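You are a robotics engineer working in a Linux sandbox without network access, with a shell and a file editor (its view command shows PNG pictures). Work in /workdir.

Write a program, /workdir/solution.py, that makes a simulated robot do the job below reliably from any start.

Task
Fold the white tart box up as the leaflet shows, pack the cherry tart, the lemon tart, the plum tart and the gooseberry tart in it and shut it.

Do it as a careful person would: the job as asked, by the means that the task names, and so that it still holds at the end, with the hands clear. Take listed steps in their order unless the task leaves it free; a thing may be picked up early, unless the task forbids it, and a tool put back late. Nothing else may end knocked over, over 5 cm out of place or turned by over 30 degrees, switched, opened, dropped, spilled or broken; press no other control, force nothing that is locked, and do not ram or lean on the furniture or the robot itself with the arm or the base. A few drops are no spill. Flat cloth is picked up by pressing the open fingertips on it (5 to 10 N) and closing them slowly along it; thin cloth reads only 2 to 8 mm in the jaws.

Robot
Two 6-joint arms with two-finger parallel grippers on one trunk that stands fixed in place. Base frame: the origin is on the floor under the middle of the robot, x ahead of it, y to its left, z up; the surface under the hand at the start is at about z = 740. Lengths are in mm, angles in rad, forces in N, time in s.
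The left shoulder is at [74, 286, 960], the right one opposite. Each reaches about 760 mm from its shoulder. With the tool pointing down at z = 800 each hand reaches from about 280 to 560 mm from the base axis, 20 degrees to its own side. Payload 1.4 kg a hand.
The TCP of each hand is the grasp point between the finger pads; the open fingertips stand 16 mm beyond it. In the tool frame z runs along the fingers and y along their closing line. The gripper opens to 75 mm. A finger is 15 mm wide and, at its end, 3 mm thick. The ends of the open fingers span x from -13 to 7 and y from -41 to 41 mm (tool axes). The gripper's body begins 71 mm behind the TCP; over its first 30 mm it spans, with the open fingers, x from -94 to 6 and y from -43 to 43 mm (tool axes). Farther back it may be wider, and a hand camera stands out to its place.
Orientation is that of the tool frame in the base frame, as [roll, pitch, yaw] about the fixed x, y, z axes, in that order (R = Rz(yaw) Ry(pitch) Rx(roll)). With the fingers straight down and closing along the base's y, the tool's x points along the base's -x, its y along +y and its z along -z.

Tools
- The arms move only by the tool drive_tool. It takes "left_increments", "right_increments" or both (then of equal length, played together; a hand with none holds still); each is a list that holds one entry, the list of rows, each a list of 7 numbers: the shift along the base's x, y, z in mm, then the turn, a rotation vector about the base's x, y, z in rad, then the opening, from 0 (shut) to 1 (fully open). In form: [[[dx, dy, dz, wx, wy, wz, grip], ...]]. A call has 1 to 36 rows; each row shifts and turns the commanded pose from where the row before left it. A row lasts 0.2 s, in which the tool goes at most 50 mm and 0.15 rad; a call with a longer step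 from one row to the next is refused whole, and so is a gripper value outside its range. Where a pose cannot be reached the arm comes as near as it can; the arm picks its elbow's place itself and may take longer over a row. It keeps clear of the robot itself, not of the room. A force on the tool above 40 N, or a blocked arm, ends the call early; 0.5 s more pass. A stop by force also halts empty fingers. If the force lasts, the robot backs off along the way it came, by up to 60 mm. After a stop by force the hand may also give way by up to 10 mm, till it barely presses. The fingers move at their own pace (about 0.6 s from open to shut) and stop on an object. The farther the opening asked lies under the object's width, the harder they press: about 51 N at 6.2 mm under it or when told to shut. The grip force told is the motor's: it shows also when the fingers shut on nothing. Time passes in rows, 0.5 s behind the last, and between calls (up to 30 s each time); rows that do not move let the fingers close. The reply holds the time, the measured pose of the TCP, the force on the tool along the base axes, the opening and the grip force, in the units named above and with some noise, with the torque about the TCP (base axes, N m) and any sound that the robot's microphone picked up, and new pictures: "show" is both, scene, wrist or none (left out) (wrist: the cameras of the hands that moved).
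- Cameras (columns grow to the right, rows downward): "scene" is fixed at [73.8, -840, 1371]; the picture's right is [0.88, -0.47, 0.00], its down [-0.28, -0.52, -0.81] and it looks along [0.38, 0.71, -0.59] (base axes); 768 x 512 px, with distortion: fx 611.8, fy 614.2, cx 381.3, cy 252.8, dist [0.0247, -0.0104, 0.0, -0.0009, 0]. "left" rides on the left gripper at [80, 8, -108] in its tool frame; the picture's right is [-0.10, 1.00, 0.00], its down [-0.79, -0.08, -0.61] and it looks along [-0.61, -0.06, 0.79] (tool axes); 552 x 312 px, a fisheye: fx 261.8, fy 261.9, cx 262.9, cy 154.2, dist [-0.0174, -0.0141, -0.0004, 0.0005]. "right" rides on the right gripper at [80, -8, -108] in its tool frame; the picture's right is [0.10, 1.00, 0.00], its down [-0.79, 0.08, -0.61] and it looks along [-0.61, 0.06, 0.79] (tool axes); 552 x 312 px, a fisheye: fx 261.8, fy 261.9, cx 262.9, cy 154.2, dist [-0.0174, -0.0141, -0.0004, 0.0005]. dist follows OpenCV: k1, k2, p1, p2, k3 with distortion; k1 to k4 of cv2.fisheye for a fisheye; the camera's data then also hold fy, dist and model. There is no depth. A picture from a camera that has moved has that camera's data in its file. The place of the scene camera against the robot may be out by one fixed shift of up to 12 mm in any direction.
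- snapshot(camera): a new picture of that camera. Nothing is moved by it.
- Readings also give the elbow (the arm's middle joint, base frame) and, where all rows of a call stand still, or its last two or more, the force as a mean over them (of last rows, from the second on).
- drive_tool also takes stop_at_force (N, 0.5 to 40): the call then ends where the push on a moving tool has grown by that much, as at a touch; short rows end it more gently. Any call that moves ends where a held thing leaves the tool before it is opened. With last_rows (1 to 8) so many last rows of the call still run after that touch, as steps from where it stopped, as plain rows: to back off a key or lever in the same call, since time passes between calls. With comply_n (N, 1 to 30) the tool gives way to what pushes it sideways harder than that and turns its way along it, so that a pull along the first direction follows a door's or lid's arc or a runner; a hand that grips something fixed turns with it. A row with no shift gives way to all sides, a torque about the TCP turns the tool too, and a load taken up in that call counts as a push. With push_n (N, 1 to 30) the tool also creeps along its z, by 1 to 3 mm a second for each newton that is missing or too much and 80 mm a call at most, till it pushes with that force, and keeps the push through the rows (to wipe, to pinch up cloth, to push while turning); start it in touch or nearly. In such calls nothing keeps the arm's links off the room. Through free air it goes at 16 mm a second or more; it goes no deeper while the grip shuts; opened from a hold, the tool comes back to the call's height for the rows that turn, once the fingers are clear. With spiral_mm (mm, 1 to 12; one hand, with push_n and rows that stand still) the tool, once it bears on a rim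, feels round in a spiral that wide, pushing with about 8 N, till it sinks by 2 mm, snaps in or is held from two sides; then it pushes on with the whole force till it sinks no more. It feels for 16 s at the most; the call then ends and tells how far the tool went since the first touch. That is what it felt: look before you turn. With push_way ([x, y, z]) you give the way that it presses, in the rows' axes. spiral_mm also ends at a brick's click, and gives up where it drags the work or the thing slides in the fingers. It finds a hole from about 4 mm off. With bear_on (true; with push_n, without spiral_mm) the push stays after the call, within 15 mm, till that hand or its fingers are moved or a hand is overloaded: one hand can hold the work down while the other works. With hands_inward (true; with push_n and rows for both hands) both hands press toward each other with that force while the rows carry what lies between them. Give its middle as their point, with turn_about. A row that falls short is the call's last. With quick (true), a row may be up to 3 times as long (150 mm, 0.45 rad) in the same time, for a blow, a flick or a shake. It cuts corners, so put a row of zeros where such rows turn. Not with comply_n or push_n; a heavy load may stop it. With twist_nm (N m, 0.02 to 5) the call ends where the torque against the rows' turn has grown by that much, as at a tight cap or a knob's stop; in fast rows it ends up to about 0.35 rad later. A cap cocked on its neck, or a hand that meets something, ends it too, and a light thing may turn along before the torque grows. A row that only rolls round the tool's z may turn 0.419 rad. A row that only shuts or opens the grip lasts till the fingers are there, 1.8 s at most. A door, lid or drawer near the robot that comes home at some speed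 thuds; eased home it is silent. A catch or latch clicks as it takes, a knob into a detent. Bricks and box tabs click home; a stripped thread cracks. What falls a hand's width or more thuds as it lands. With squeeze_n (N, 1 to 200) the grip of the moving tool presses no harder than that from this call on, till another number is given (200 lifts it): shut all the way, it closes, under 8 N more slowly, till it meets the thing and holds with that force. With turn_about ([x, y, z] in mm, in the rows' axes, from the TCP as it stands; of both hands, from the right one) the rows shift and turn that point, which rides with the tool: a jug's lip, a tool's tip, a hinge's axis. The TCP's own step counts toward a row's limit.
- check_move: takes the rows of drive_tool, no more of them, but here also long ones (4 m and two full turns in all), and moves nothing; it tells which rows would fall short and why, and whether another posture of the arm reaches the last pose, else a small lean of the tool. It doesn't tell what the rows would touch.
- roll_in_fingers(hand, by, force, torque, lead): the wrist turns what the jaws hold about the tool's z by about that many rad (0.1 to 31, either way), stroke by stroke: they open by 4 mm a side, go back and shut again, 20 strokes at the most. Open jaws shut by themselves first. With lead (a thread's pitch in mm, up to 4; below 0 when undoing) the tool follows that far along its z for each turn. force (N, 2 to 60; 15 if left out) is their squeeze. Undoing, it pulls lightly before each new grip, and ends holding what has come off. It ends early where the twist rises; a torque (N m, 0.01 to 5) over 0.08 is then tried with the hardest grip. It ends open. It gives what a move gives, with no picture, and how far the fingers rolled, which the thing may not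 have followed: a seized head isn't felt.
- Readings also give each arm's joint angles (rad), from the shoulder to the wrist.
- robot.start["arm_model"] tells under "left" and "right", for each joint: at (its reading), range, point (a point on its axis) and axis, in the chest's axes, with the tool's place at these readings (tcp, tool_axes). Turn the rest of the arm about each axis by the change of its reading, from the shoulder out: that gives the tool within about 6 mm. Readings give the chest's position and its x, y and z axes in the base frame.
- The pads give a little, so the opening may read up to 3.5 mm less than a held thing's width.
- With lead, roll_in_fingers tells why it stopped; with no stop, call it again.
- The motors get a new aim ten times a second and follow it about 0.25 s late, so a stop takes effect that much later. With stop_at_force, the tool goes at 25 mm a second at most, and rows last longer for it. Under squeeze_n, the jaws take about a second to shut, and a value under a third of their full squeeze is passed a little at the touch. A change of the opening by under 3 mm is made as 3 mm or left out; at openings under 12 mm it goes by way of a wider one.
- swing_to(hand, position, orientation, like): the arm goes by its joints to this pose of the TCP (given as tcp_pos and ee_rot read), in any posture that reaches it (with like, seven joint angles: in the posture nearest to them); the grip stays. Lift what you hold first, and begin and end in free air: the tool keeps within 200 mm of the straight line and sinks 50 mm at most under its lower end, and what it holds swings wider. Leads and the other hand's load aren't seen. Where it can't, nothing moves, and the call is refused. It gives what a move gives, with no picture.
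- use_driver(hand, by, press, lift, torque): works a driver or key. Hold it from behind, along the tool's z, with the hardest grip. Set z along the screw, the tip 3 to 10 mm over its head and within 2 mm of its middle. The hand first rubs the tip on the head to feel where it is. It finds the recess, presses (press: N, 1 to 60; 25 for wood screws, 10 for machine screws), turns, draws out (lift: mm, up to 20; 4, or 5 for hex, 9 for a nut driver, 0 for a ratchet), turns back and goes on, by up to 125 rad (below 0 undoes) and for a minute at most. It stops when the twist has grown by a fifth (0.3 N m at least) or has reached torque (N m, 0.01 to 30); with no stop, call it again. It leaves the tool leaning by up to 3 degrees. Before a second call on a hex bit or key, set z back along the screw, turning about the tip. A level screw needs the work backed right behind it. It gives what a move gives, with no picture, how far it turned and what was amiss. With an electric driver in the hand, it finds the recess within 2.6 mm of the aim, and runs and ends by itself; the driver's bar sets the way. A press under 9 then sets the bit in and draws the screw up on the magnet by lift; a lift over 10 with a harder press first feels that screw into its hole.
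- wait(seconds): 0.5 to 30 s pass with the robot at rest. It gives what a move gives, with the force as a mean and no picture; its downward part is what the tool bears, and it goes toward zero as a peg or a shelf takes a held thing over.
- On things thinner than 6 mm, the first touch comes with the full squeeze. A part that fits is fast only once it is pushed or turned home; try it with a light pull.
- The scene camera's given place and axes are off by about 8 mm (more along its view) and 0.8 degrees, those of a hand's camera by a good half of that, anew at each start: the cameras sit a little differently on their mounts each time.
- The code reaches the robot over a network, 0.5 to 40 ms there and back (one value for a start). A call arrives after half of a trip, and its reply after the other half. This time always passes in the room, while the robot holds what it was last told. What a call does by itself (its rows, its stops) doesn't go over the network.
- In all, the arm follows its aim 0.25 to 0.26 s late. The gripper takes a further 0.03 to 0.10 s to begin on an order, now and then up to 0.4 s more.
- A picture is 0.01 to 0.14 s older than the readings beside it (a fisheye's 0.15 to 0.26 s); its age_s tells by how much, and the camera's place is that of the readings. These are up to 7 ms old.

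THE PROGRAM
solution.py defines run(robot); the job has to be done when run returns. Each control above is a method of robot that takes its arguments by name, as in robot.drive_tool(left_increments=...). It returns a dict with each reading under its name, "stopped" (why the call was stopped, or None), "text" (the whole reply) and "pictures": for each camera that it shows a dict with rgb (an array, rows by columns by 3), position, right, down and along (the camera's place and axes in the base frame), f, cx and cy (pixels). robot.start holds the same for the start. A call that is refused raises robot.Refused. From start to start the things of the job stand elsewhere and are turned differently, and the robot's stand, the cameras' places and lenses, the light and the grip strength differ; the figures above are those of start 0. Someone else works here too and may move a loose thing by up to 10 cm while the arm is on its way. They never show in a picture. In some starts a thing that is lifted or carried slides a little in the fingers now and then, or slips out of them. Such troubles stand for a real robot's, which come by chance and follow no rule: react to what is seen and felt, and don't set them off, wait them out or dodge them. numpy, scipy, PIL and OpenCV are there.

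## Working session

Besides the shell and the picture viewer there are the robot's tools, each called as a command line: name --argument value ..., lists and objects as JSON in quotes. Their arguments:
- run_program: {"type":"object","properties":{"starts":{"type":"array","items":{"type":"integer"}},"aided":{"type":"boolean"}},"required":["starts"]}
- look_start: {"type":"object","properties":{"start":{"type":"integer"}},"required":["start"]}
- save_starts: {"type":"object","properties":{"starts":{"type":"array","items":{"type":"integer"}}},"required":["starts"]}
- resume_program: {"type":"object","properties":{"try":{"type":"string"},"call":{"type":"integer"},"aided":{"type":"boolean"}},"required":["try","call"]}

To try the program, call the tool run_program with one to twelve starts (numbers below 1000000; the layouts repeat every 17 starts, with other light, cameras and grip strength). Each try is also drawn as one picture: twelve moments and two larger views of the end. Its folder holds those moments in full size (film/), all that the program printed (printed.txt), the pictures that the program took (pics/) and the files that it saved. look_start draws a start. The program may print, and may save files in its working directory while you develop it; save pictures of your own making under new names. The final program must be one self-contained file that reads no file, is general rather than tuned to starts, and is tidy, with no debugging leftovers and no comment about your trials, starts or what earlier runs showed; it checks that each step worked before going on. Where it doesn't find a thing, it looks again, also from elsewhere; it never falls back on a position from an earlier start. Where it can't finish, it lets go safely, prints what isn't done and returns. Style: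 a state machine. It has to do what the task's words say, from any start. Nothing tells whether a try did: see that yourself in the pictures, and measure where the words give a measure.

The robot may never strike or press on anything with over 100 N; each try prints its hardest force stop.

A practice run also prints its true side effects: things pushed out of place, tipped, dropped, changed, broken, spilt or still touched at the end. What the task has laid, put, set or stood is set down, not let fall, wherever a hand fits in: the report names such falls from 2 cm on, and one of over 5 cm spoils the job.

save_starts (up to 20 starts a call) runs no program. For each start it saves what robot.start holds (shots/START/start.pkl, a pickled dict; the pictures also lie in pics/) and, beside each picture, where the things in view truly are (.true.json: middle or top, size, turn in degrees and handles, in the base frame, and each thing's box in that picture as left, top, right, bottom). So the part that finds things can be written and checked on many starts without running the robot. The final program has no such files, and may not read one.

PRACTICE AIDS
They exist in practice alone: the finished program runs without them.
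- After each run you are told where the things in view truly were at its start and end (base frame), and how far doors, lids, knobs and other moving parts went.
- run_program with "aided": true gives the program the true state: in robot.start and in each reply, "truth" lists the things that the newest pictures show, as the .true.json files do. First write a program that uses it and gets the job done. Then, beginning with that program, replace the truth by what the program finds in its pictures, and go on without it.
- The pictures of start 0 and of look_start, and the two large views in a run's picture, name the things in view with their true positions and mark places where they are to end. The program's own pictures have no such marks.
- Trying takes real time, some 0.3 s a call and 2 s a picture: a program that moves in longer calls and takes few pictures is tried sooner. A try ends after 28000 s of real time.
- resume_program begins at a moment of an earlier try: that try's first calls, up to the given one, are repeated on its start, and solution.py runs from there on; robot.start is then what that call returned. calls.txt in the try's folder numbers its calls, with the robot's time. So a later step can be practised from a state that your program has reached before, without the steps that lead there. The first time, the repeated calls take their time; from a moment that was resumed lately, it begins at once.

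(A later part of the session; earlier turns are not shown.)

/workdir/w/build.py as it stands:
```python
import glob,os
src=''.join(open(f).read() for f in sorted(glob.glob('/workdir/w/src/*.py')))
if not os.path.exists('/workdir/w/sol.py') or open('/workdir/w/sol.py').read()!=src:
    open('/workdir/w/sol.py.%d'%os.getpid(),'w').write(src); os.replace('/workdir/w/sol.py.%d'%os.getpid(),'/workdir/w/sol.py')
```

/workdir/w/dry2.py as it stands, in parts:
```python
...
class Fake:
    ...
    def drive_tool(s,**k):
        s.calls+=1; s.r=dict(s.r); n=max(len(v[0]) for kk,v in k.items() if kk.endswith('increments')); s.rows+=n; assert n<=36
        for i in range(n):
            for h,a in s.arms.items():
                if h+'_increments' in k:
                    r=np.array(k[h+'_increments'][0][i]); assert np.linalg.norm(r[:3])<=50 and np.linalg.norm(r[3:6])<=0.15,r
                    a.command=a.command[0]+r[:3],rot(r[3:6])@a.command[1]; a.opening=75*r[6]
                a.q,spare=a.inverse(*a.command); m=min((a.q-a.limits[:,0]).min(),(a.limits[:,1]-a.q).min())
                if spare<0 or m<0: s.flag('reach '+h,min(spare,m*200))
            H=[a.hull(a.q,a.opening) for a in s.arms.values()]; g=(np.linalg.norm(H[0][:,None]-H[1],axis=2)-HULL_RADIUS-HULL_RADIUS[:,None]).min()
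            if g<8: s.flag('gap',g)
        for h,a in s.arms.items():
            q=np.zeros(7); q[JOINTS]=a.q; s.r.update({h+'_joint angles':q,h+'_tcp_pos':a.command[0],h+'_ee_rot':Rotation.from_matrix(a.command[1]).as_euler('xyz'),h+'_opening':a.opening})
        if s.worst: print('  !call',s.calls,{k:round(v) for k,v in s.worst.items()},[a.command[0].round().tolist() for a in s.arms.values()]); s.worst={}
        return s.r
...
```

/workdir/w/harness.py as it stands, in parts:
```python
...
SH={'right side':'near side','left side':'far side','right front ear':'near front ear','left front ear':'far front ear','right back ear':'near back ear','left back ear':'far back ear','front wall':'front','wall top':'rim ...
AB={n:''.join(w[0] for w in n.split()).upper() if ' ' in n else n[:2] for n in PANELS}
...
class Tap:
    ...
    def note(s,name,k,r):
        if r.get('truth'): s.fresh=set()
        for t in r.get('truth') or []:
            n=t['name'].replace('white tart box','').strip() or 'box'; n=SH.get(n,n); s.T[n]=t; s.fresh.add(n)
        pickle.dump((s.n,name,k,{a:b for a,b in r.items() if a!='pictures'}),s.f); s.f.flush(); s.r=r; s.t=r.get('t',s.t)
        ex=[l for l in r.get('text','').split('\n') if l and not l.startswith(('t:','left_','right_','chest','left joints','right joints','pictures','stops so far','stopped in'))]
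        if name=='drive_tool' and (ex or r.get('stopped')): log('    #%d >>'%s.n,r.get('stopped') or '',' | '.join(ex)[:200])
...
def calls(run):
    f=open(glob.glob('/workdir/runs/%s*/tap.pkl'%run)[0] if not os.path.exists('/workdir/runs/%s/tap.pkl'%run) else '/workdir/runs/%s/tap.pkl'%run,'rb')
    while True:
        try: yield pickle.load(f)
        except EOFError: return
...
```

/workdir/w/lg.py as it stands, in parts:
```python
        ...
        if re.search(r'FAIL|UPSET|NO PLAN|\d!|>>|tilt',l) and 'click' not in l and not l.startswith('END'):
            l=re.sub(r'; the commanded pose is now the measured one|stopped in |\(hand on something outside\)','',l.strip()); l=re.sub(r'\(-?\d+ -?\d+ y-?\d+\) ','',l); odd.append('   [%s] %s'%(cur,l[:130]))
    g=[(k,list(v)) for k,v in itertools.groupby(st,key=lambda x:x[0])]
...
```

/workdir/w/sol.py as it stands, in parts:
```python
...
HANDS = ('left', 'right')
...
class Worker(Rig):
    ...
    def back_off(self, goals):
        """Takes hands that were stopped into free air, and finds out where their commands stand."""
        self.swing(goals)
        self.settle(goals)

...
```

```bash
cd /workdir/w; sed -n 61,322p src/b_see.py
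```

```text
MOVES = np.array([[i in p.chain for i in range(len(PANELS))] for p in PANELS.values()], float)
CUT, CREASE, SLOT = range(3)


def panel_frames(angles):
    """Turn and shift that take each panel from the flat blank to its place at these fold angles."""
    R, t = np.tile(np.eye(3), (len(PANELS), 1, 1)), np.tile(Z * CARD / 2, (len(PANELS), 1))
    for p in FOLDS:
        R[p.index] = R[p.parent] @ turn(p.axis, angles[p.index])
        t[p.index] = t[p.parent] + (R[p.parent] - R[p.index]) @ p.hinge
    return R, t


def edge_marks(step=7.0):
    """Spots along all cuts, creases and slots: panel, kind, place, direction and outward normal."""
    marks = [(0, SLOT, s * u, 82, 0, *X, *Y) for s in (-1, 1) for u in range(33, 58, 6)]
    for p in PANELS.values():
        ends = np.roll(p.outline, -1, 0)
        sense = np.sign(np.cross(p.outline, ends)[:, 2].sum())
        for a, b in zip(p.outline, ends):
            n = round(np.linalg.norm(b - a) / step)
            for x in (a + (b - a) * (k + 0.5) / n for k in range(n)):
                if not any(c.parent == p.index and abs((x - c.hinge) @ c.out) < 0.1
                           and (x - c.outline[0]) @ (x - c.outline[-1]) < 0 for c in FOLDS):
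                    creased = p.parent is not None and abs((x - p.hinge) @ p.out) < 0.1
                    marks.append((p.index, CREASE if creased else CUT, *x, *unit(b - a),
                                  *np.cross(unit(b - a), Z) * sense))
    marks = np.array(marks)
    return marks[:, 0].astype(int), marks[:, 1].astype(int), marks[:, 2:5], marks[:, 5:8], marks[:, 8:]


OWNER, KIND, SPOT, ALONG, OUTWARD = edge_marks()
PARENT = np.array([p.parent or 0 for p in PANELS.values()])[OWNER]


def first_hit(frames, eye, spots):
    """For rays from the eye through the spots: the panel met first (or -1), and how far on, the spot being at 1."""
    depth, who = np.full(len(spots), np.inf), np.full(len(spots), -1)
    for p, R, t in zip(PANELS.values(), *frames):
        e, d = (eye - t) @ R, (spots - eye) @ R
        k = (np.sign(e[2]) * CARD / 2 - e[2]) / np.where(np.abs(d[:, 2]) < 1e-9, 1e-9, d[:, 2])
        hit = (k > 0) & (k < depth) & p.holds(e + k[:, None] * d)
        depth[hit], who[hit] = k[hit], p.index
    return who, depth


# ---------------------------------------------------------------- pictures

OUTLINE, OVERLAP, GROOVE, BEND, RAW = range(5)
EDGE_NOISE = vec(0.6, 1.2, 1.0, 1.5, 0.8)
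FINGER_ENDS = np.array([vec(6, -40, 17), vec(6, 40, 17)])
Edges = namedtuple('Edges', 'mark spot look place across pixel normal worth')


class View:
    """A picture from a hand's fisheye camera; `spheres` wrap what may hide the carton, in the camera's frame."""

    def __init__(self, picture, spheres):
        self.rgb = picture['rgb']
        self.focal, self.centre = vec(picture['f'], picture['fy']), vec(picture['cx'], picture['cy'])
        self.dist = picture['dist']
        log = np.log(cv2.GaussianBlur(self.rgb.astype(np.float32), (0, 0), 0.7) + 4)
        self.tint = log[..., :2] - log[..., 1:]
        lum, warm, red = log.mean(2), self.tint.sum(2), self.tint[..., 0]
        bright = lum > np.percentile(lum, 88)
        lum = lum - np.median(lum[bright])
        warm, red = (a - np.percentile(a[bright], 30) for a in (warm, red))
        self.light, self.blue = np.exp(lum), np.exp(lum - warm / 2)
        self.card = np.clip((0.52 - warm) / 0.25, 0, 1) * np.clip((lum + 1.35) / 0.3, 0, 1)
        rays = self.rays(np.dstack(np.meshgrid(np.arange(lum.shape[1]), np.arange(lum.shape[0]))))
        covered = lambda more: (rays @ spheres[:, :3].T > np.sqrt(
            ((spheres[:, :3] ** 2).sum(1) - (spheres[:, 3] + more) ** 2).clip(0))).any(2)
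        dark = ((lum < -0.6) & covered(14) | (lum < -1.35)) & (warm < 0.3) & (red < 0.4) | covered(-3)
        dark = cv2.morphologyEx(np.uint8(dark), cv2.MORPH_OPEN, np.ones((5, 5)))
        self.hidden = np.float32(cv2.dilate(dark, np.ones((7, 7))))

    def spread(self, angle):
        k, a = self.dist, np.minimum(angle * angle, 2.6)
        return 1 + a * (k[0] + a * (k[1] + a * (k[2] + a * k[3])))

    def project(self, c):
        r = np.hypot(c[..., 0], c[..., 1]) + 1e-9
        angle = np.arctan2(r, c[..., 2])
        return c[..., :2] * (angle * self.spread(angle) / r)[..., None] * self.focal + self.centre

    def rays(self, pixels):
        m = (pixels - self.centre) / self.focal
        angle = r = np.linalg.norm(m, axis=-1, keepdims=True) + 1e-9
        for _ in range(8):
            angle = r / self.spread(angle)
        return np.concatenate([m * np.sin(angle) / r, np.cos(angle)], -1)

    @staticmethod
    def sample(image, pixels, outside=0):
        if not pixels.size:
            return np.zeros(pixels.shape[:-1])
        grid = np.float32(pixels).reshape(-1, pixels.shape[-2], 2)
        return cv2.remap(np.float32(image), grid, None, cv2.INTER_LINEAR,
                         borderValue=outside).reshape(pixels.shape[:-1])

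    def finger_end(self, guess):
        """The pixel of a dark fingertip's end, if it stands against something light."""
        x0, y0 = int(guess[0]) - 30, int(guess[1]) - 32
        patch = cv2.resize(np.float32(self.rgb[y0:y0 + 75, x0:x0 + 60, 0]), None, fx=4, fy=4,
                           interpolation=cv2.INTER_CUBIC)
        dark = np.percentile(patch[-40:], 15)
        level = dark * 1.3 + 5
        for _ in range(2):
            mask = cv2.morphologyEx(np.uint8(patch < level), cv2.MORPH_OPEN, np.ones((5, 5)))
            count, labels, stats, _ = cv2.connectedComponentsWithStats(mask)
            k = 1 + np.argmax(stats[1:, 4]) if count > 1 else 0
            top = stats[k, 1]
            if top < 24:
                return None
            x = np.nonzero(labels[top:top + 8] == k)[1].mean()
            behind = np.median(patch[top - 20:top - 8, max(int(x) - 10, 0):int(x) + 10])
            level = (dark + behind) / 2
        end = vec(x0 + (x + 0.5) / 4 - 0.5, y0 + top / 4 - 0.5)
        return end if behind > 2 * dark and self.card[int(end[1]) - 5, int(end[0])] > 0.7 else None

    def edges(self, R, eye, angles, in_picture=True):
        """The carton's edges that a camera with axes R at `eye` (both in the carton's frame) should show."""
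        frames = panel_frames(angles)
        placed = lambda v: np.einsum('nij,nj->ni', frames[0][OWNER], v)
        dot = lambda a, b: (a * b).sum(1)
        along, outward, face = placed(ALONG), placed(OUTWARD), frames[0][OWNER][:, :, 2]
        place = placed(SPOT) + frames[1][OWNER]
        ray = unit(place - eye)
        across = unit(np.cross(along, ray))
        across *= np.sign(dot(across, outward))[:, None]
        inside = dot(ray, face) < 0
        inside &= (KIND != CREASE) | (dot(ray, frames[0][PARENT][:, :, 2]) < 0)
        corner = (KIND == CREASE) * np.tan(np.radians(angles[OWNER].clip(0, 100)) / 2)
        lip = np.where(inside, CARD / 2, -CARD / 2)[:, None] * (Z - corner[:, None] * OUTWARD)
        place = place + placed(lip)
        far = np.linalg.norm(place - eye, axis=1)
        depth = first_hit(frames, eye, place - 0.6 * outward)[1]
        seen = (1 - depth) * far < 3 + CARD / np.maximum(np.abs(dot(ray, face)), 0.15)
        step = across * far[:, None] / self.focal[0]
        behind, depth = first_hit(frames, eye, place + 2 * step)
        free = (behind < 0) & (first_hit(frames, eye, place + 5 * step)[0] < 0)
        flat = (np.abs(angles[OWNER]) < 17) | (KIND == SLOT)
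        raw = (KIND == CUT) & (-dot(ray, outward) * CARD * self.focal[0] / far > 1.2)
        over_table = place[:, 2] < -260 * ray[:, 2]
        look = np.select([free & over_table, free, raw, KIND == CUT, flat], [OUTLINE, OVERLAP, RAW, OVERLAP, GROOVE], BEND)
        seen &= free | (look != OVERLAP) | ((depth - 1) * far > 6) & (behind >= 0)
        seen &= (look != RAW) | ((depth - 1) * far > 5)
        seen &= np.abs(dot(ray, along)) < 0.95
        pixel = self.project((place - eye) @ R)
        tangent = self.project((place + along - eye) @ R) - pixel
        worth = np.minimum(np.linalg.norm(tangent, axis=1), 1) * np.where(np.abs(dot(ray, face)) < 0.12, 0.3, 1)
        normal = unit(tangent)[:, ::-1] * (-1, 1)
        normal *= np.sign(dot(self.project((place + across - eye) @ R) - pixel, normal))[:, None]
        if in_picture:
            seen &= self.sample(self.hidden, pixel, 1) < 0.5
        return Edges(*(a[seen] for a in (np.arange(len(seen)), SPOT + lip, look, place, across, pixel, normal, worth)))

    def evidence(self, edges, reach):
        """Up to four offsets across each edge at which the picture shows such an edge, and how clearly."""
        line = edges.pixel[:, None] + np.arange(-reach - 4, reach + 5)[:, None] * edges.normal[:, None]
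        aside = (edges.normal[:, ::-1] * (2, -2))[:, None]

        def profile(image, outside=0):
            values = sum(self.sample(image, line + j * aside, outside) for j in (-1, 0, 1)) / 3
            return lambda j: values[:, 4 + j:values.shape[1] - 4 + j]
        light, blue, card, hidden = profile(self.light), profile(self.blue), profile(self.card), profile(self.hidden, 1)
        level = np.maximum(light(-2), light(2)) + 1e-3
        drop = (light(-1) - light(1)) / level
        outline = ((blue(-1) - blue(1)) / (blue(-2) + 1e-3)).clip(0) * (card(-3) - card(3)).clip(0, 1) / 0.15
        overlap = np.maximum(np.abs(drop) * np.maximum(card(-3), card(3)) / 0.06, outline)
        groove = (np.minimum(light(-4), light(4)) - light(0)).clip(0) / level * np.minimum(card(-4), card(4)) / 0.05
        raw = drop.clip(0) * card(-3) / 0.15
        sign = np.choose(edges.look[:, None], [outline, overlap, groove, np.maximum(overlap, groove), raw])
        sign *= hidden(0) < 0.1
        a, b, c = sign[:, :-2], sign[:, 1:-1], sign[:, 2:]
        peaks = np.where((b > a) & (b >= c), b, 0)
        best = np.argsort(-peaks, 1)[:, :4]
        a, b, c, peaks = (np.take_along_axis(x, best, 1) for x in (a, b, c, peaks))
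        offset = best + 1 - reach + 0.5 * (a - c) / np.minimum(a - 2 * b + c, -1e-6)
        return offset.clip(-reach, reach), np.tanh(peaks) ** 2

    def fit(self, R0, eye0, angles0, spread, unsure=()):
        """Fits the camera's turn and shift and the fold angles, whose prior covariance is `spread`.

        Gives the change, the information that the picture holds, the edges and how well each was matched.
        """
        y, prior = np.zeros(len(spread)), np.linalg.inv(spread)
        for reach in (40, 20, 10, 6, 4):
            R, eye, angles = rot(y[:3]) @ R0, eye0 + y[3:6], angles0 + y[6:]
            edges = self.edges(R, eye, angles)
            if len(edges.mark) < 10:
                return 0 * y, 0 * prior, edges, np.zeros(len(edges.mark))
            offset, clarity = self.evidence(edges, reach)
            clarity[MOVES[OWNER[edges.mark]][:, list(unsure)].any(1)] = 0
            slope = np.stack([((self.project((edges.place + d - eye) @ R) - edges.pixel) * edges.normal).sum(1)
                              for d in np.eye(3) / 10], 1) * 10
            J = np.c_[-np.cross(edges.place - eye, slope), -slope, MOVES[OWNER[edges.mark]]]
            J[:, 6] = 0
            for p, Rp, tp in zip(FOLDS, *(f[1:] for f in panel_frames(angles))):
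                swing = np.cross(Rp @ p.axis, edges.place - Rp @ p.hinge - tp)
                J[:, 6 + p.index] *= np.radians((swing * slope).sum(1))
            step, doubt = np.zeros(len(y)), np.sqrt(np.einsum('ni,ij,nj->n', J, spread, J))
            for width in reach * vec(0.6, 0.45, 0.35, 0.25, 0.2):
                sigma = np.hypot(EDGE_NOISE[edges.look], np.minimum(width, doubt))
                miss = offset - (J @ step)[:, None]
                odds = clarity * np.exp(-0.5 * (miss / sigma[:, None]) ** 2)
                weight = odds.sum(1) / (odds.sum(1) + 0.08) / sigma ** 2 / 3
                miss = (odds * miss).sum(1) / (odds.sum(1) + 1e-9)
                info = J.T @ (J * weight[:, None])
                step = step + np.linalg.solve(info + prior, J.T @ (weight * miss) - prior @ (y + step))
            y = y + step
        return y, info, edges, (clarity * (np.abs(offset - (J @ step)[:, None]) < 2)).max(1)


# ---------------------------------------------------------------- keeping track

ARM_DOUBT = np.r_[[0.04] * 6, [0.002] * 3, [0.004] * 3, [0.01] * 3, [4.5] * 3]
BOX, ANGLES = 36, 42
GOOD_FIT, FAIR_FIT = 0.5, 0.33


class Tracker:
    """A Kalman filter over the arms' errors, the carton's pose and its fold angles.

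    An arm's errors are its joints' offsets, their play, and the turn and shift of its camera on the mount.
    What a step left open waits for the next picture: `ranges` of single folds, and `guesses` at several together.
    """

    def __init__(self, arms, start):
        self.arms = arms
        self.origin, self.R = vec(420, 50, TABLE), np.eye(3)
        self.angles = np.zeros(len(PANELS))
        self.P = np.diag(np.r_[ARM_DOUBT, ARM_DOUBT, [1e-4] * 3, [0.3] * 3, [0.3] * len(PANELS)] ** 2)
        self.ranges, self.guesses = {}, []
        self.last_q = {h: arms[h].q for h in HANDS}
        self.fingers_seen = dict.fromkeys(HANDS, 0)
        self.mount = {}
        for h in HANDS:
            arm, p = arms[h], start['pictures'][h]
            axes = Rotation.from_matrix(np.array([p['right'], p['down'], p['along']]).T).as_matrix()
            self.mount[h] = arm.axes.T @ axes, arm.axes.T @ (p['position'] - arm.tcp)

    def __getitem__(self, name):
        return self.angles[INDEX[name]]

    @property
    def yaw(self):
        return np.degrees(np.arctan2(self.R[1, 0], self.R[0, 0]))

    def at(self, *spot):
        return self.origin + self.R @ np.hstack(spot)

    def placed(self, name, spot, folds=()):
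        """Where a spot of the flat blank lies, and how its panel is turned, with some folds set to other angles."""
        angles = self.angles.copy()
        for fold, angle in dict(folds).items():
            angles[INDEX[fold]] = angle
        R, t = (f[INDEX[name]] for f in panel_frames(angles))
        return self.at(R @ spot + t), self.R @ R

    def outlines(self):
        return [self.origin + (p.outline @ R.T + t) @ self.R.T
```

```bash
cd /workdir/w; sed -n 356,500p src/b_see.py
```

```text
    def camera_in_tool(self, hand):
        (axes, eye), errors = self.mount[hand], self.arms[hand].errors
        return rot(errors[12:15]) @ axes, eye + errors[15:]

    def camera(self, hand):
        """The camera's axes and place in the base frame."""
        arm = self.arms[hand]
        tcp, R = arm.forward(arm.true_joints())[:2]
        axes, eye = self.camera_in_tool(hand)
        return R @ axes, tcp + R @ eye

    def local(self, hand):
        axes, eye = self.camera(hand)
        return self.R.T @ axes, self.R.T @ (eye - self.origin)

    def screens(self, hand, tarts):
        """The spheres that wrap both arms and some tarts, as this hand's camera has them before it."""
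        axes, eye = self.camera(hand)
        spheres = [np.c_[a.hull(a.true_joints(), a.opening), HULL_RADIUS] for a in self.arms.values()]
        spheres += [np.r_[a.forward(a.true_joints())[0] - 8 * Z, 33] for a in self.arms.values() if a.holding]
        spheres = np.vstack(spheres + [np.r_[foot + 8 * Z, 32] for foot in tarts])
        spheres[:, :3] = (spheres[:, :3] - eye) @ axes
        return spheres[np.linalg.norm(spheres[:, :3], axis=1) > spheres[:, 3] + 45]

    def correct(self, change):
        for k, h in enumerate(HANDS):
            self.arms[h].errors += change[18 * k:18 * k + 18]
        self.R = rot(change[BOX:BOX + 3]) @ self.R
        self.origin = self.origin + change[BOX + 3:ANGLES]
        self.angles = self.angles + change[ANGLES:]

    def forget_play(self, hand):
        """The play in the joints is drawn anew, the more so the farther the arm has gone."""
        arm, k = self.arms[hand], 18 * HANDS.index(hand)
        play = slice(k + 6, k + 12)
        keep = 0.97 * np.exp(-np.linalg.norm(arm.q - self.last_q[hand]) / 0.8)
        self.last_q[hand] = arm.q
        arm.errors[6:12] *= keep
        self.P[play] *= keep
        self.P[:, play] *= keep
        self.P[play, play] += (1 - keep ** 2) * np.diag(ARM_DOUBT[6:12] ** 2)

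    def see_fingers(self, hand, view):
        """Ties the camera to the fingertips, where both show clearly."""
        if self.fingers_seen[hand] >= 3 or self.arms[hand].opening < OPEN - 1:
            return
        axes, eye = self.camera_in_tool(hand)
        show = lambda d: view.project((FINGER_ENDS - eye - d[3:]) @ rot(d[:3]) @ axes).ravel()
        expected = show(np.zeros(6))
        ends = [view.finger_end(p) for p in expected.reshape(2, 2)]
        if any(e is None for e in ends):
            return
        H, k = np.zeros((4, len(self.P))), 18 * HANDS.index(hand)
        H[:, k + 12:k + 18] = np.array([show(d) - expected for d in np.eye(6) / 1000]).T * 1000
        miss, S = np.ravel(ends) - expected, H @ self.P @ H.T + np.eye(4) * 0.7 ** 2
        if miss @ np.linalg.solve(S, miss) < 16:
            gain = self.P @ H.T @ np.linalg.inv(S)
            self.correct(gain @ miss)
            self.P -= gain @ S @ gain.T
            self.fingers_seen[hand] += 1

    def sensitivity(self, hand):
        """How the camera's pose in the carton's frame, and the fold angles, follow from the state."""
        arm, k = self.arms[hand], 18 * HANDS.index(hand)
        _, R, points, axes = arm.forward(arm.true_joints())
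        eye = self.camera(hand)[1]
        H = np.zeros((6 + len(PANELS), len(self.P)))
        H[:6, k:k + 6] = H[:6, k + 6:k + 12] = np.r_[axes.T, np.cross(axes, eye - points).T]
        H[:3, k + 12:k + 15] = H[3:6, k + 15:k + 18] = R
        H[:6, BOX:ANGLES] = -np.eye(6)
        H[3:6, BOX:BOX + 3] = -np.cross(np.eye(3), eye - self.origin).T
        H[:3], H[3:6] = self.R.T @ H[:3], self.R.T @ H[3:6]
        H[6:, ANGLES:] = np.eye(len(PANELS))
        return H

    def scan(self, hand, view):
        """Tries each doubtful fold through its range of angles, and keeps the one that the picture bears out."""
        H = self.sensitivity(hand)
        R, eye = self.local(hand)
        y = view.fit(R, eye, self.angles, H @ self.P @ H.T, unsure=[INDEX[name] for name in self.ranges])[0]
        R, eye = rot(y[:3]) @ R, eye + y[3:6]
        for name, (low, high) in self.ranges.items():
            i, angles, scores = INDEX[name], self.angles + y[6:], {}
            for angles[i] in np.arange(low, high + 1, 3.0):
                edges = view.edges(R, eye, angles)
                offset, clarity = view.evidence(edges, 6)
                match = (clarity * np.exp(-0.5 * (offset / 2.5) ** 2)).max(1)
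                scores[angles[i]] = np.where(edges.look == OUTLINE, match - 0.5, (match - 0.3) / 2).sum()
            self.expect(name, max(scores, key=scores.get), 3)

    def trial(self, hand, view, guess):
        """Fits the carton to a picture; gives the share of its edges that match, and the new state and covariance."""
        for name, (angle, doubt) in guess.items():
            self.expect(name, angle, doubt)
        if self.ranges:
            self.scan(hand, view)
        H = self.sensitivity(hand)
        S = H @ self.P @ H.T
        y, info, edges, matched = view.fit(*self.local(hand), self.angles, S)
        faint = (edges.look != OUTLINE) | (view.sample(view.card, edges.pixel + 4 * edges.normal) > 0.5)
        worth = edges.worth * np.select([KIND[edges.mark] == SLOT, edges.look == GROOVE, faint], [1.5, 0.15, 0.5], 1)
        ways = [worth * (np.abs(ALONG[edges.mark, k]) > 0.6) for k in (0, 1)]
        gain = self.P @ H.T @ np.linalg.inv(S)
        P = self.P - gain @ (S - np.linalg.inv(np.linalg.inv(S) + info)) @ gain.T
        return min((w @ matched + 1.2) / (w.sum() + 3) for w in ways), self.angles.copy(), gain @ y, (P + P.T) / 2

    def see_carton(self, hand, view, least=GOOD_FIT):
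        """Takes in the best fit of the carton to a picture, if it is good enough."""
        before, trials = (self.angles, self.P), []
        for guess in self.guesses or [{}]:
            self.angles, self.P = (a.copy() for a in before)
            trials.append(self.trial(hand, view, guess))
        share, self.angles, change, self.P = max(trials, key=lambda trial: trial[0])
        if share < least:
            self.angles, self.P = before
            return False
        self.correct(change)
        self.ranges, self.guesses = {}, []
        return True

    def search(self, views, reach, twist, step=10.0):
        """Moves the carton to where, within this reach and twist, its outline best parts light from dark."""
        shifts = np.arange(-reach, reach + 1, step)
        shifts = np.array([vec(u, v, 0) for u in shifts for v in shifts])
        twists = np.arange(-twist, twist + 1, 4.0)
        score = np.zeros((len(twists), len(shifts)))
        for hand, view in views.items():
            R, eye = self.local(hand)
            edges = view.edges(R, eye, self.angles, in_picture=False)
            pick = np.flatnonzero(edges.look == OUTLINE)[::3]
            spots = np.r_[edges.place[pick] - 12 * edges.across[pick], edges.place[pick] + 12 * edges.across[pick]]
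            lightness = cv2.blur((2 * view.card - 1) * (1 - view.hidden), (5, 5))
            for row, angle in zip(score, twists):
                seen = view.sample(lightness, view.project(((spots @ turn(Z, angle).T - eye) @ R)[None]
                                                           + (shifts @ R)[:, None]))
                row += np.minimum(seen[:, :len(pick)], -seen[:, len(pick):]).sum(1)
        i, j = np.unravel_index(np.argmax(score), score.shape)
        self.origin, self.R = self.at(shifts[j]), self.R @ turn(Z, twists[i])
        self.loosen(shift=10, yaw=3)
```

```bash
cd /workdir/w; r=../runs; f(){ cut -c1-175 | sed 's/; the commanded pose is now the measured one//; s/stopped in //'; }; echo == 28; awk '/ shut the lid/,0' $r/093_start28/log.txt | f | head -30; echo == 31; awk '/ shut the lid/,0' $r/093_start31/log.txt | f | head -14; echo == 24;  awk '/ shut the lid/,0' $r/093_start24/log.txt | f | head -12; echo == 44;  awk '/ shut the lid/,0' $r/093_start44/log.txt | f | head -10
```

```text
== 28
#738 t1583 shut the lid
    room 29 (left,-90,50,0) (right,20)
    room 40 (left,18)
    #742 l FAIL0.35 (406 -15 y3) d(+8 +10 +1.4) in=93/99
    #742 l FAIL0.39 (406 -15 y3) d(-2 +9 -10.6) in=93/99
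    UPSET in look < shut < advance
#743 t1592 find the carton again
    #748 l q0.71 (406 -15 y3) d(+6 +8 +1.2) in=93/99
    #748 r q0.84 (406 -15 y3) d(+8 +9 +1.3) in=93/99
#751 t1606 shut the lid
    room 29 (left,-90,50,0) (right,20)
    room 40 (left,18)
    #755 l q0.35 (406 -15 y3) d(+9 +10 +1.0) in=93/99
    #776 >> row 1 (left hand): the force on the tool passed its limit at 40 N (the readings are from after the stop) 
    #792 l FAIL0.22/0.31/0.27/0.27/0.17 (426 22 y-1) d(-11 -27 +5.0) in=93/99 li=31/12! fl=81/42!
    #792 l q0.72/0.77/0.77/0.55/0.08 (426 22 y-1) d(+8 +7 +0.7) in=93/99 li=31/33 fl=81/71!
    UPSET in look < shut < advance
#793 t1669 shut the lid
    room 29 (left,90,-25,0) (right,20)
    room 40 (left,5)
    #797 l q0.57 (426 22 y-1) d(+8 +7 +0.9) in=93/98 ba=48/46
    #834 l q0.72/0.70/0.70/0.61/0.57 (428 22 y-1) d(+4 +12 +1.0) in=93/99 ba=?/91 li=44/86! fl=81/93!
#834 t1727 press the lid home
    room 40 (left,0,20)
    #838 l q0.61 (428 22 y-1) d(+4 +10 +0.9) in=93/98 li=44/87! fl=81/93!
END #846 t1747 (428 22 y-1) d(+4 +10 +0.9) fr=89/89 ri=86/84 in=93/98 ba=?/91 li=44/87! fl=81/93! NS=89/89 NFE=90/90 NBE=?/91 NW=86/86 FS=?/89 FFE=90/91 FBE=?/91 FW=88/88
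== 31
#838 t1752 shut the lid
    room 29 (left,90,-25,0) (right,20)
    room 40 (left,5)
    #842 l q0.61 (381 20 y-1) d(-1 -5 -1.0) ri=88/82 in=91/99! fl=56/49
    #888 l FAIL0.24/0.18/0.13/0.42/0.20 (368 126 y2) d(+12 -111 -4.0) ri=88/82 ba=34/44! li=43/14! fl=88/49! NBE=87/90 FBE=87/90 FW=86/90
    #888 l q0.60/0.67/0.63/0.67/0.23 (368 126 y2) d(+0 -7 -0.7) ri=88/82 ba=34/61! li=43/40 fl=88/58!
    UPSET in look < shut < advance
#889 t1820 bring the carton within reach
    room 16 (near side,right,-15,0,30)
    #890 >>  left hand out of reach, approached as far as the arm can: row 3 (row 3: joint 4 at its end (1 is at the shoulder); short by 26.0 mm and 0.017 rad)
    #896 r FAIL0.34 (368 126 y2) d(+0 -7 -0.7) ri=88/82 in=91/99! ba=6/61! li=69/40!
    #896 r FAIL0.13 (368 126 y2) d(+21 -27 -16.7) ri=88/82 in=91/99! ba=6/61! li=69/40!
    UPSET in look < move_carton < advance
#897 t1838 find the carton again
== 24
#798 t1671 shut the lid
    room 29 (left,-90,50,0) (right,20)
    room 40 (left,5)
    #802 l FAIL0.39 (380 -3 y5) d(+4 -3 -0.8) ri=89/82 in=90/99!
    #802 l FAIL0.38 (380 -3 y5) d(+5 -13 -4.8) ri=89/82 in=90/99!
    UPSET in look < shut < advance
#803 t1680 find the carton again
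    #808 l q0.77 (380 -3 y5) d(+2 -4 -0.8) ri=89/82 in=90/99! FFE=90/86
    #808 r q0.88 (380 -3 y5) d(+4 -4 -0.7) ri=89/82 in=90/99!
#811 t1695 shut the lid
    room 29 (left,-90,50,0) (right,20)
    room 40 (left,5)
== 44
#786 t1662 shut the lid
    room 30 (left,-90,50,0) (right,20)
    room 40 (left,5)
    #790 l FAIL0.48 (416 -19 y1) d(-12 +12 +1.9) FFE=90/95
    #790 l FAIL0.47 (416 -19 y1) d(-13 +22 -2.1) FFE=90/95
    UPSET in look < shut < advance
#791 t1671 find the carton again
    #796 l q0.69 (416 -19 y1) d(-17 +13 +2.3) FFE=90/95
    #796 r q0.85 (416 -19 y1) d(-15 +12 +2.2) FFE=90/95
#799 t1685 shut the lid
```

```bash
cd /workdir/w; cat > x11.py <<'E'
from harness import *
a=sys.argv[1:]; last=None
for n,name,k,r in calls(a[0].replace('s','_start')):
    if int(a[1])<=n<=int(a[2]) and 't' in r:
        T={t['name'].replace('white tart box','').strip() or 'box':t for t in r.get('truth') or []}; T={SH.get(k_,k_):t for k_,t in T.items()}
        b=T.get('box'); f=lambda v:','.join('%.0f'%x for x in v)
        hs=[h for h in HANDS if h+'_increments' in k]
        st=(b and '%s y%.0f%s'%(f(b['centre'][:2]),b['yaw']%360-180,' t%d'%b['tilt'] if b['tilt'] else ''),' '.join('%s=%.0f'%(AB[x],T[x]['now']) if x in AB else '%s%s'%(x[0],f(T[x]['centre'])) for x in [y.replace('_',' ') for y in a[3:]] if x in T))
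        print(n,*['%s%d %s w%.0f F%s'%(h[0],len(k[h+'_increments'][0]),f(r[h+'_tcp_pos']),r[h+'_opening'],f(r[h+'_force'])) for h in hs] or [name],*(st if st!=last else ()),r.get('heard') or '',(r.get('stopped') or '')[11:60]); last=st
E
python x11.py 093s31 842 887 back lid flap; echo;  python x11.py 093s28 755 833 back lid flap
```

```text
843 l3 383,131,794 w63 F-0,-1,1 381,22 y-1 ba=28  
844 l1 383,119,792 w51 F-0,1,-1  
845 l1 383,120,792 w51 F-0,0,-0 381,21 y-1 ba=28  
846 l1 380,120,789 w51 F0,0,-0  
847 l1 381,120,791 w51 F0,0,-0  
848 r1 293,-395,976 w75 F-0,-0,-0  
849 r12 370,-272,884 w75 F0,-1,0 381,21 y-1 li=41 fl=56  
850 r2 370,-272,884 w75 F-1,-0,0  
851 r18 371,-100,838 w75 F-1,-1,0 381,21 y-1 ba=58 li=59  
852 r4 384,-74,835 w75 F-2,-7,6 393,38 y0 ba=60 li=62  
853 r1 383,-74,835 w75 F0,-5,8 393,38 y0 ba=61 li=61  
854 r1 383,-74,835 w75 F2,-2,5  
855 r2 382,-70,834 w75 F-1,-10,10 393,39 y0 ba=62 li=61  
856 r2 382,-67,834 w75 F1,-11,12 393,41 y0 ba=63 li=61  
857 r2 382,-65,833 w75 F-1,-15,15 393,42 y0 ba=64 li=60  
858 r2 384,-54,834 w75 F1,-12,14 394,52 y1 ba=65 li=60  
859 r1 385,-53,834 w75 F0,-12,15 394,52 y1 ba=66 li=59  
860 r1 385,-52,834 w75 F-1,-12,14 394,52 y1 ba=67 li=59  
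861 r1 388,-47,834 w75 F-2,-12,16 397,55 y2 ba=67 li=59  
862 r1 388,-47,834 w75 F-3,-13,15 397,55 y2 ba=68 li=58  
863 r1 388,-45,834 w75 F-2,-12,14 397,56 y2 ba=70 li=57  
864 r1 389,-42,833 w75 F-4,-16,18 397,56 y2 ba=71 li=57  
865 r1 389,-41,833 w75 F-3,-14,16 398,56 y2 ba=72 li=57  
866 r1 389,-40,832 w75 F-4,-13,14  
867 l8 383,191,882 w51 F-0,0,0 399,65 y1 ba=74 li=56 fl=56  
868 l16 403,156,917 w75 F-0,5,-0 399,65 y1 ba=75 li=56 fl=47  
869 l2 402,144,915 w74 F2,12,-2 398,66 y1 ba=71 li=56 fl=66  
870 l2 400,122,888 w74 F2,10,3 398,66 y1 ba=71 li=57 fl=114  
871 l2 399,109,888 w74 F6,14,4 398,66 y1 ba=68 li=57 fl=121  
872 l1 398,90,886 w74 F1,18,5 396,71 y3 ba=57 li=63 fl=131  
873 l1 396,85,887 w74 F7,18,4 395,72 y4 ba=54 li=64 fl=133  
874 l5 362,18,860 w58 F2,-0,2 r5 372,-45,804 w75 F-0,-1,-0 367,150 y2 ba=24 li=45 fl=165  
875 l3 361,15,848 w49 F0,2,0 r3 372,-45,804 w75 F-1,-2,0 367,150 y2 ba=25 li=45 fl=145  
876 l2 361,8,848 w33 F1,4,2 r2 373,-43,805 w75 F-0,-4,-0 369,145 y2 ba=24 li=48 fl=88  
877 l3 358,12,831 w33 F0,5,3 r3 373,-43,805 w75 F-0,-4,-1  
878 l2 354,17,818 w36 F-0,3,1 r2 373,-43,805 w75 F-1,-3,-1 369,145 y2 ba=24 li=49 fl=88  
879 r7 373,-69,899 w75 F1,0,-1 368,130 y2 ba=34 li=44 fl=88  
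880 l9 361,40,883 w43 F1,-0,-1 368,128 y2 ba=33 li=46 fl=88  
881 l4 361,40,979 w43 F-1,0,-1 r4 374,-68,983 w75 F0,-0,-0 368,128 y2 ba=34 li=43 fl=88  
882 r2 374,-69,1028 w75 F-2,-0,-1  
883 r19 294,-394,1029 w75 F0,1,0  
884 r3 296,-396,976 w75 F1,-1,1  
885 l1 362,40,980 w43 F0,-0,-0  
886 l10 355,19,955 w75 F-2,2,-0  
887 l2 355,18,955 w75 F-1,0,-0  

756 l3 399,110,780 w50 F-1,0,-0 406,-13 y3 ba=43  
757 l1 399,97,779 w50 F-0,0,1  
758 l1 401,98,780 w50 F-1,1,0  
759 r1 271,-394,977 w75 F0,-0,1  
760 r13 416,-309,884 w75 F-1,-0,1 406,-13 y3 li=12 fl=41  
761 r2 416,-309,884 w75 F-0,-1,-0  
762 r18 408,-140,843 w75 F0,-1,1 406,-13 y3 ba=83 li=17  
763 r4 403,-116,823 w75 F-0,-2,2 406,-7 y3 ba=90 li=26  
764 r2 404,-105,816 w75 F-1,-4,3 406,-7 y3 ba=90 li=40  
765 r2 406,-98,812 w75 F-2,-3,3 408,-5 y3 ba=90 li=50  
766 r1 407,-95,810 w75 F-2,-3,2 410,-4 y3 ba=90 li=53  
767 r1 410,-90,809 w75 F-3,-5,5 413,0 y4 ba=90 li=54  
768 r1 411,-89,810 w75 F1,-5,4 414,1 y4 ba=90 li=54  
769 r1 411,-88,809 w75 F-1,-6,5 414,2 y4 ba=90 li=54  
770 l8 399,167,873 w50 F0,0,-1 409,12 y4 ba=90 li=53 fl=34  
771 l23 386,132,915 w75 F-3,5,1 419,19 y-2 ba=90 li=45 fl=54  
772 l2 394,89,914 w75 F-2,5,-2 425,25 y-5 ba=90 li=32 fl=116  
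773 l2 394,94,900 w74 F-0,10,5 425,25 y-5 ba=76 li=54 fl=107  
774 l2 394,91,897 w73 F-1,16,14 425,25 y-5 ba=74 li=57 fl=107  
775 l2 393,75,897 w73 F-7,21,24 426,25 y-5 t4 ba=74 li=57 fl=116  
776 l1 384,78,903 w75 F-1,2,1 421,23 y-2 ba=70 li=54 fl=112  row 1 (left hand): the force on the tool passed i
777 r3 418,-85,817 w75 F-3,-8,8 425,26 y-1 ba=78 li=49 fl=113  
778 l9 389,88,878 w60 F-4,12,15 r9 419,-84,814 w75 F-1,-5,4 425,25 y-1 ba=76 li=57 fl=115  
779 l3 402,65,853 w50 F-3,9,6 r3 421,-88,814 w75 F-2,-9,8 428,22 y-1 ba=75 li=57 fl=133  
780 l3 407,41,848 w34 F-2,5,2 r3 421,-86,815 w75 F-1,-7,6 428,22 y-1 ba=78 li=54 fl=150  
781 l3 409,40,828 w34 F0,2,0 r3 421,-82,815 w75 F0,-2,2 427,23 y-1 ba=82 li=50 fl=151  
782 l2 405,46,813 w35 F1,1,2 r2 421,-82,815 w75 F-0,-1,2 427,23 y-1 ba=82 li=50 fl=141  
783 r7 411,-108,895 w75 F-1,1,-1 426,24 y-1 li=37 fl=81  
784 l9 409,69,880 w43 F-1,-1,-0 426,24 y-1 ba=64 li=37 fl=81  
785 l4 410,70,977 w43 F0,-0,-2 r4 410,-109,974 w75 F0,-0,-0 426,24 y-1 ba=50 li=31 fl=81  
786 r2 411,-108,1021 w75 F-0,-0,-1 426,24 y-1 li=31 fl=81  
787 r17 273,-392,1028 w75 F0,0,1  
788 r3 271,-394,973 w75 F0,-0,1  
789 l1 410,70,977 w43 F0,-0,-0  
790 l19 411,49,950 w75 F-1,2,-1  
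791 l2 411,49,950 w75 F-2,0,-0  
793 l1 411,49,950 w75 F-2,1,-0 r1 271,-394,973 w75 F1,1,-0  
794 l1 411,49,950 w75 F-1,1,-1  
795 l23 438,140,861 w75 F1,-1,-0 426,24 y-1 ba=48  
796 l2 438,139,846 w75 F-0,-0,-0  
798 l3 439,126,788 w50 F-0,1,-0  
799 l1 436,115,785 w50 F-2,0,1 426,16 y-1 ba=47  
800 l1 428,117,794 w50 F0,-0,0 426,15 y-1 ba=47  
801 l1 428,123,794 w50 F1,-0,-0  
802 l1 428,122,794 w50 F-2,0,0  
803 r1 271,-394,973 w75 F1,0,0  
804 r13 418,-215,923 w75 F-1,-1,1 426,15 y-1 li=30 fl=81  
805 r2 418,-215,923 w75 F-1,-0,0  
806 r17 420,-94,831 w75 F-1,-1,1 426,15 y-1 ba=79 li=41  
807 r3 421,-75,820 w75 F-2,-2,2 426,15 y-1 ba=87 li=48  
808 r1 422,-76,819 w75 F-2,-0,1 426,15 y-1 ba=88 li=48  
809 r2 422,-74,815 w75 F-1,-1,3 426,15 y-1 ba=88 li=50  
810 r2 421,-68,809 w75 F-2,-0,2 426,15 y-1 ba=90 li=58 fl=81  
811 r1 421,-67,809 w75 F-1,-1,1 426,16 y-1 ba=90 li=59 fl=81  
812 r1 421,-65,806 w75 F-1,-1,1 426,16 y-1 ba=90 li=63 fl=81  
813 r1 420,-63,807 w75 F-0,-2,1 426,18 y-1 ba=90 li=63 fl=81  
814 r1 422,-56,803 w75 F-2,-2,4 427,21 y-1 ba=90 li=66 fl=81  
815 l8 430,192,886 w50 F-0,0,-1 427,22 y-1 ba=90 li=66 fl=81  
816 l14 434,144,908 w75 F-2,-1,-1  
817 l2 433,95,910 w75 F-2,-1,-1  
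818 l2 434,85,881 w75 F2,-0,1  
819 l1 433,84,878 w75 F1,-0,0  
820 l4 432,89,855 w54 F1,-0,0 r4 424,-53,804 w75 F-2,-1,1 428,24 y-1 ba=90 li=66 fl=81  
821 l2 431,85,849 w45 F2,-0,0 r2 425,-50,805 w75 F-1,-1,1 428,24 y-1 ba=90 li=69 fl=98  
822 l1 430,78,850 w35 F2,1,0 r1 425,-49,805 w75 F-1,-3,1 427,24 y-1 ba=90 li=68 fl=122  
823 l3 430,80,838 w34 F0,2,2 r3 425,-49,805 w75 F-0,-3,0 428,24 y-1 ba=90 li=72 fl=125  
824 l2 430,85,826 w34 F0,1,1 r2 425,-49,805 w75 F-1,-2,-0 428,24 y-1 ba=90 li=77 fl=123  
825 r7 423,-74,895 w75 F-0,0,-1 428,24 y-1 li=77 fl=122  
826 l9 432,112,888 w43 F0,-0,-0 428,24 y-1 ba=64 li=51 fl=81  
827 l4 432,112,982 w43 F1,-0,-0 r4 423,-75,975 w75 F-0,0,-0 428,24 y-1 ba=50 li=44 fl=81  
828 r2 424,-74,1019 w75 F-0,0,-1 428,24 y-1 li=44 fl=81  
829 r19 272,-393,1028 w75 F1,0,1  
830 r3 272,-394,974 w75 F1,-0,0  
831 l1 432,112,984 w43 F0,0,0  
832 l10 426,92,954 w75 F-1,0,-1  
833 l2 426,91,954 w75 F-2,1,-2  
```

```bash
cd /workdir/w; r=../runs; f(){ cut -c1-175 | sed 's/; the commanded pose is now the measured one//; s/stopped in //'; }; awk '/ crease the back/,/ shut the lid/' $r/093_start31/log.txt | grep -v "spot_tart\|count_p\|grip" | f | head -40; python ov.py 093s28:742 093s28:792 093s28:834 093s31:842
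```

```text
#623 t1382 crease the back wall
    room 17 (left,20,0,5,-28,15) (near wing,right,-232,5,47,66)
    #630 l q0.71 (381 19 y-2) d(-2 -7 -0.3) ri=88/80! in=91/99!
    #638 r q0.52 (381 19 y-2) d(-2 -7 -0.2) ri=88/80! in=91/99!
    #648 r q0.64 (382 19 y-1) d(-5 -8 -0.1) ri=88/80! in=91/99! ba=?/24 li=6/3
#648 t1439 raise the lid
    room 8 (left,45,-70,5,-28,15) (right,5)
    #655 l q0.56 (382 19 y-1) d(-2 -6 -0.6) ri=88/83 in=91/99! NW=?/85
    #672 l q0.65/0.63/0.66/0.65 (382 19 y-1) d(-3 -3 -1.3) ri=88/83 in=91/99! ba=44/44 li=?/13 FFE=90/86
#672 t1509 pack the tarts
    room 20 (gooseberry,right,-1,30,75) (gooseberry,right,-47,30,64)
    #697 r q0.71 (382 19 y-1) d(-2 -3 -1.1) ri=88/83 in=91/99!
    #716 l q0.59 (382 19 y-1) d(-2 -3 -1.0) ri=88/83 in=91/99!
#716 t1579 pack the tarts
    room 20 (lemon,left,8,5,75) (lemon,left,-32,5,64)
    #736 l q0.64 (382 19 y-1) d(-2 -4 -1.1) ri=88/83 in=91/98!
    #750 l q0.64 (382 19 y-1) d(-2 -4 -1.0) ri=88/83 in=91/99!
#750 t1620 pack the tarts
    room 17 (cherry,left,20,5,75) (cherry,left,43,5,64)
    #767 l q0.81 (382 19 y-1) d(-3 -5 -1.0) ri=88/83 in=91/99!
    #782 l q0.64 (382 19 y-1) d(-3 -4 -0.9) ri=88/83 in=91/99!
#782 t1661 pack the tarts
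    room 16 (plum,right,-22,5,75) (plum,right,118,5,64)
    #807 r FAIL0.46 (382 19 y-1) d(-3 -4 -0.9) ri=88/83 in=91/99!
    #807 r FAIL0.45 (382 19 y-1) d(-2 +6 -0.9) ri=88/83 in=91/99!
    UPSET in look < set_down < move_tart < pack
#808 t1700 find the carton again
    #813 l q0.72 (382 19 y-1) d(-3 -5 -1.0) ri=88/83 in=91/99! NFE=90/86
    #813 r q0.80 (382 19 y-1) d(-1 -5 -1.2) ri=88/82 in=91/98!
#816 t1714 put the tart down
    room 15 (plum,right,118,5,64)
    #820 r q0.34 (378 19 y-2) d(+2 -4 -0.2) ri=88/82 in=91/98!
    #838 l q0.56 (381 20 y-1) d(-1 -5 -1.1) ri=88/82 in=91/99!
#838 t1752 pack the tarts
#838 t1752 shut the lid
```

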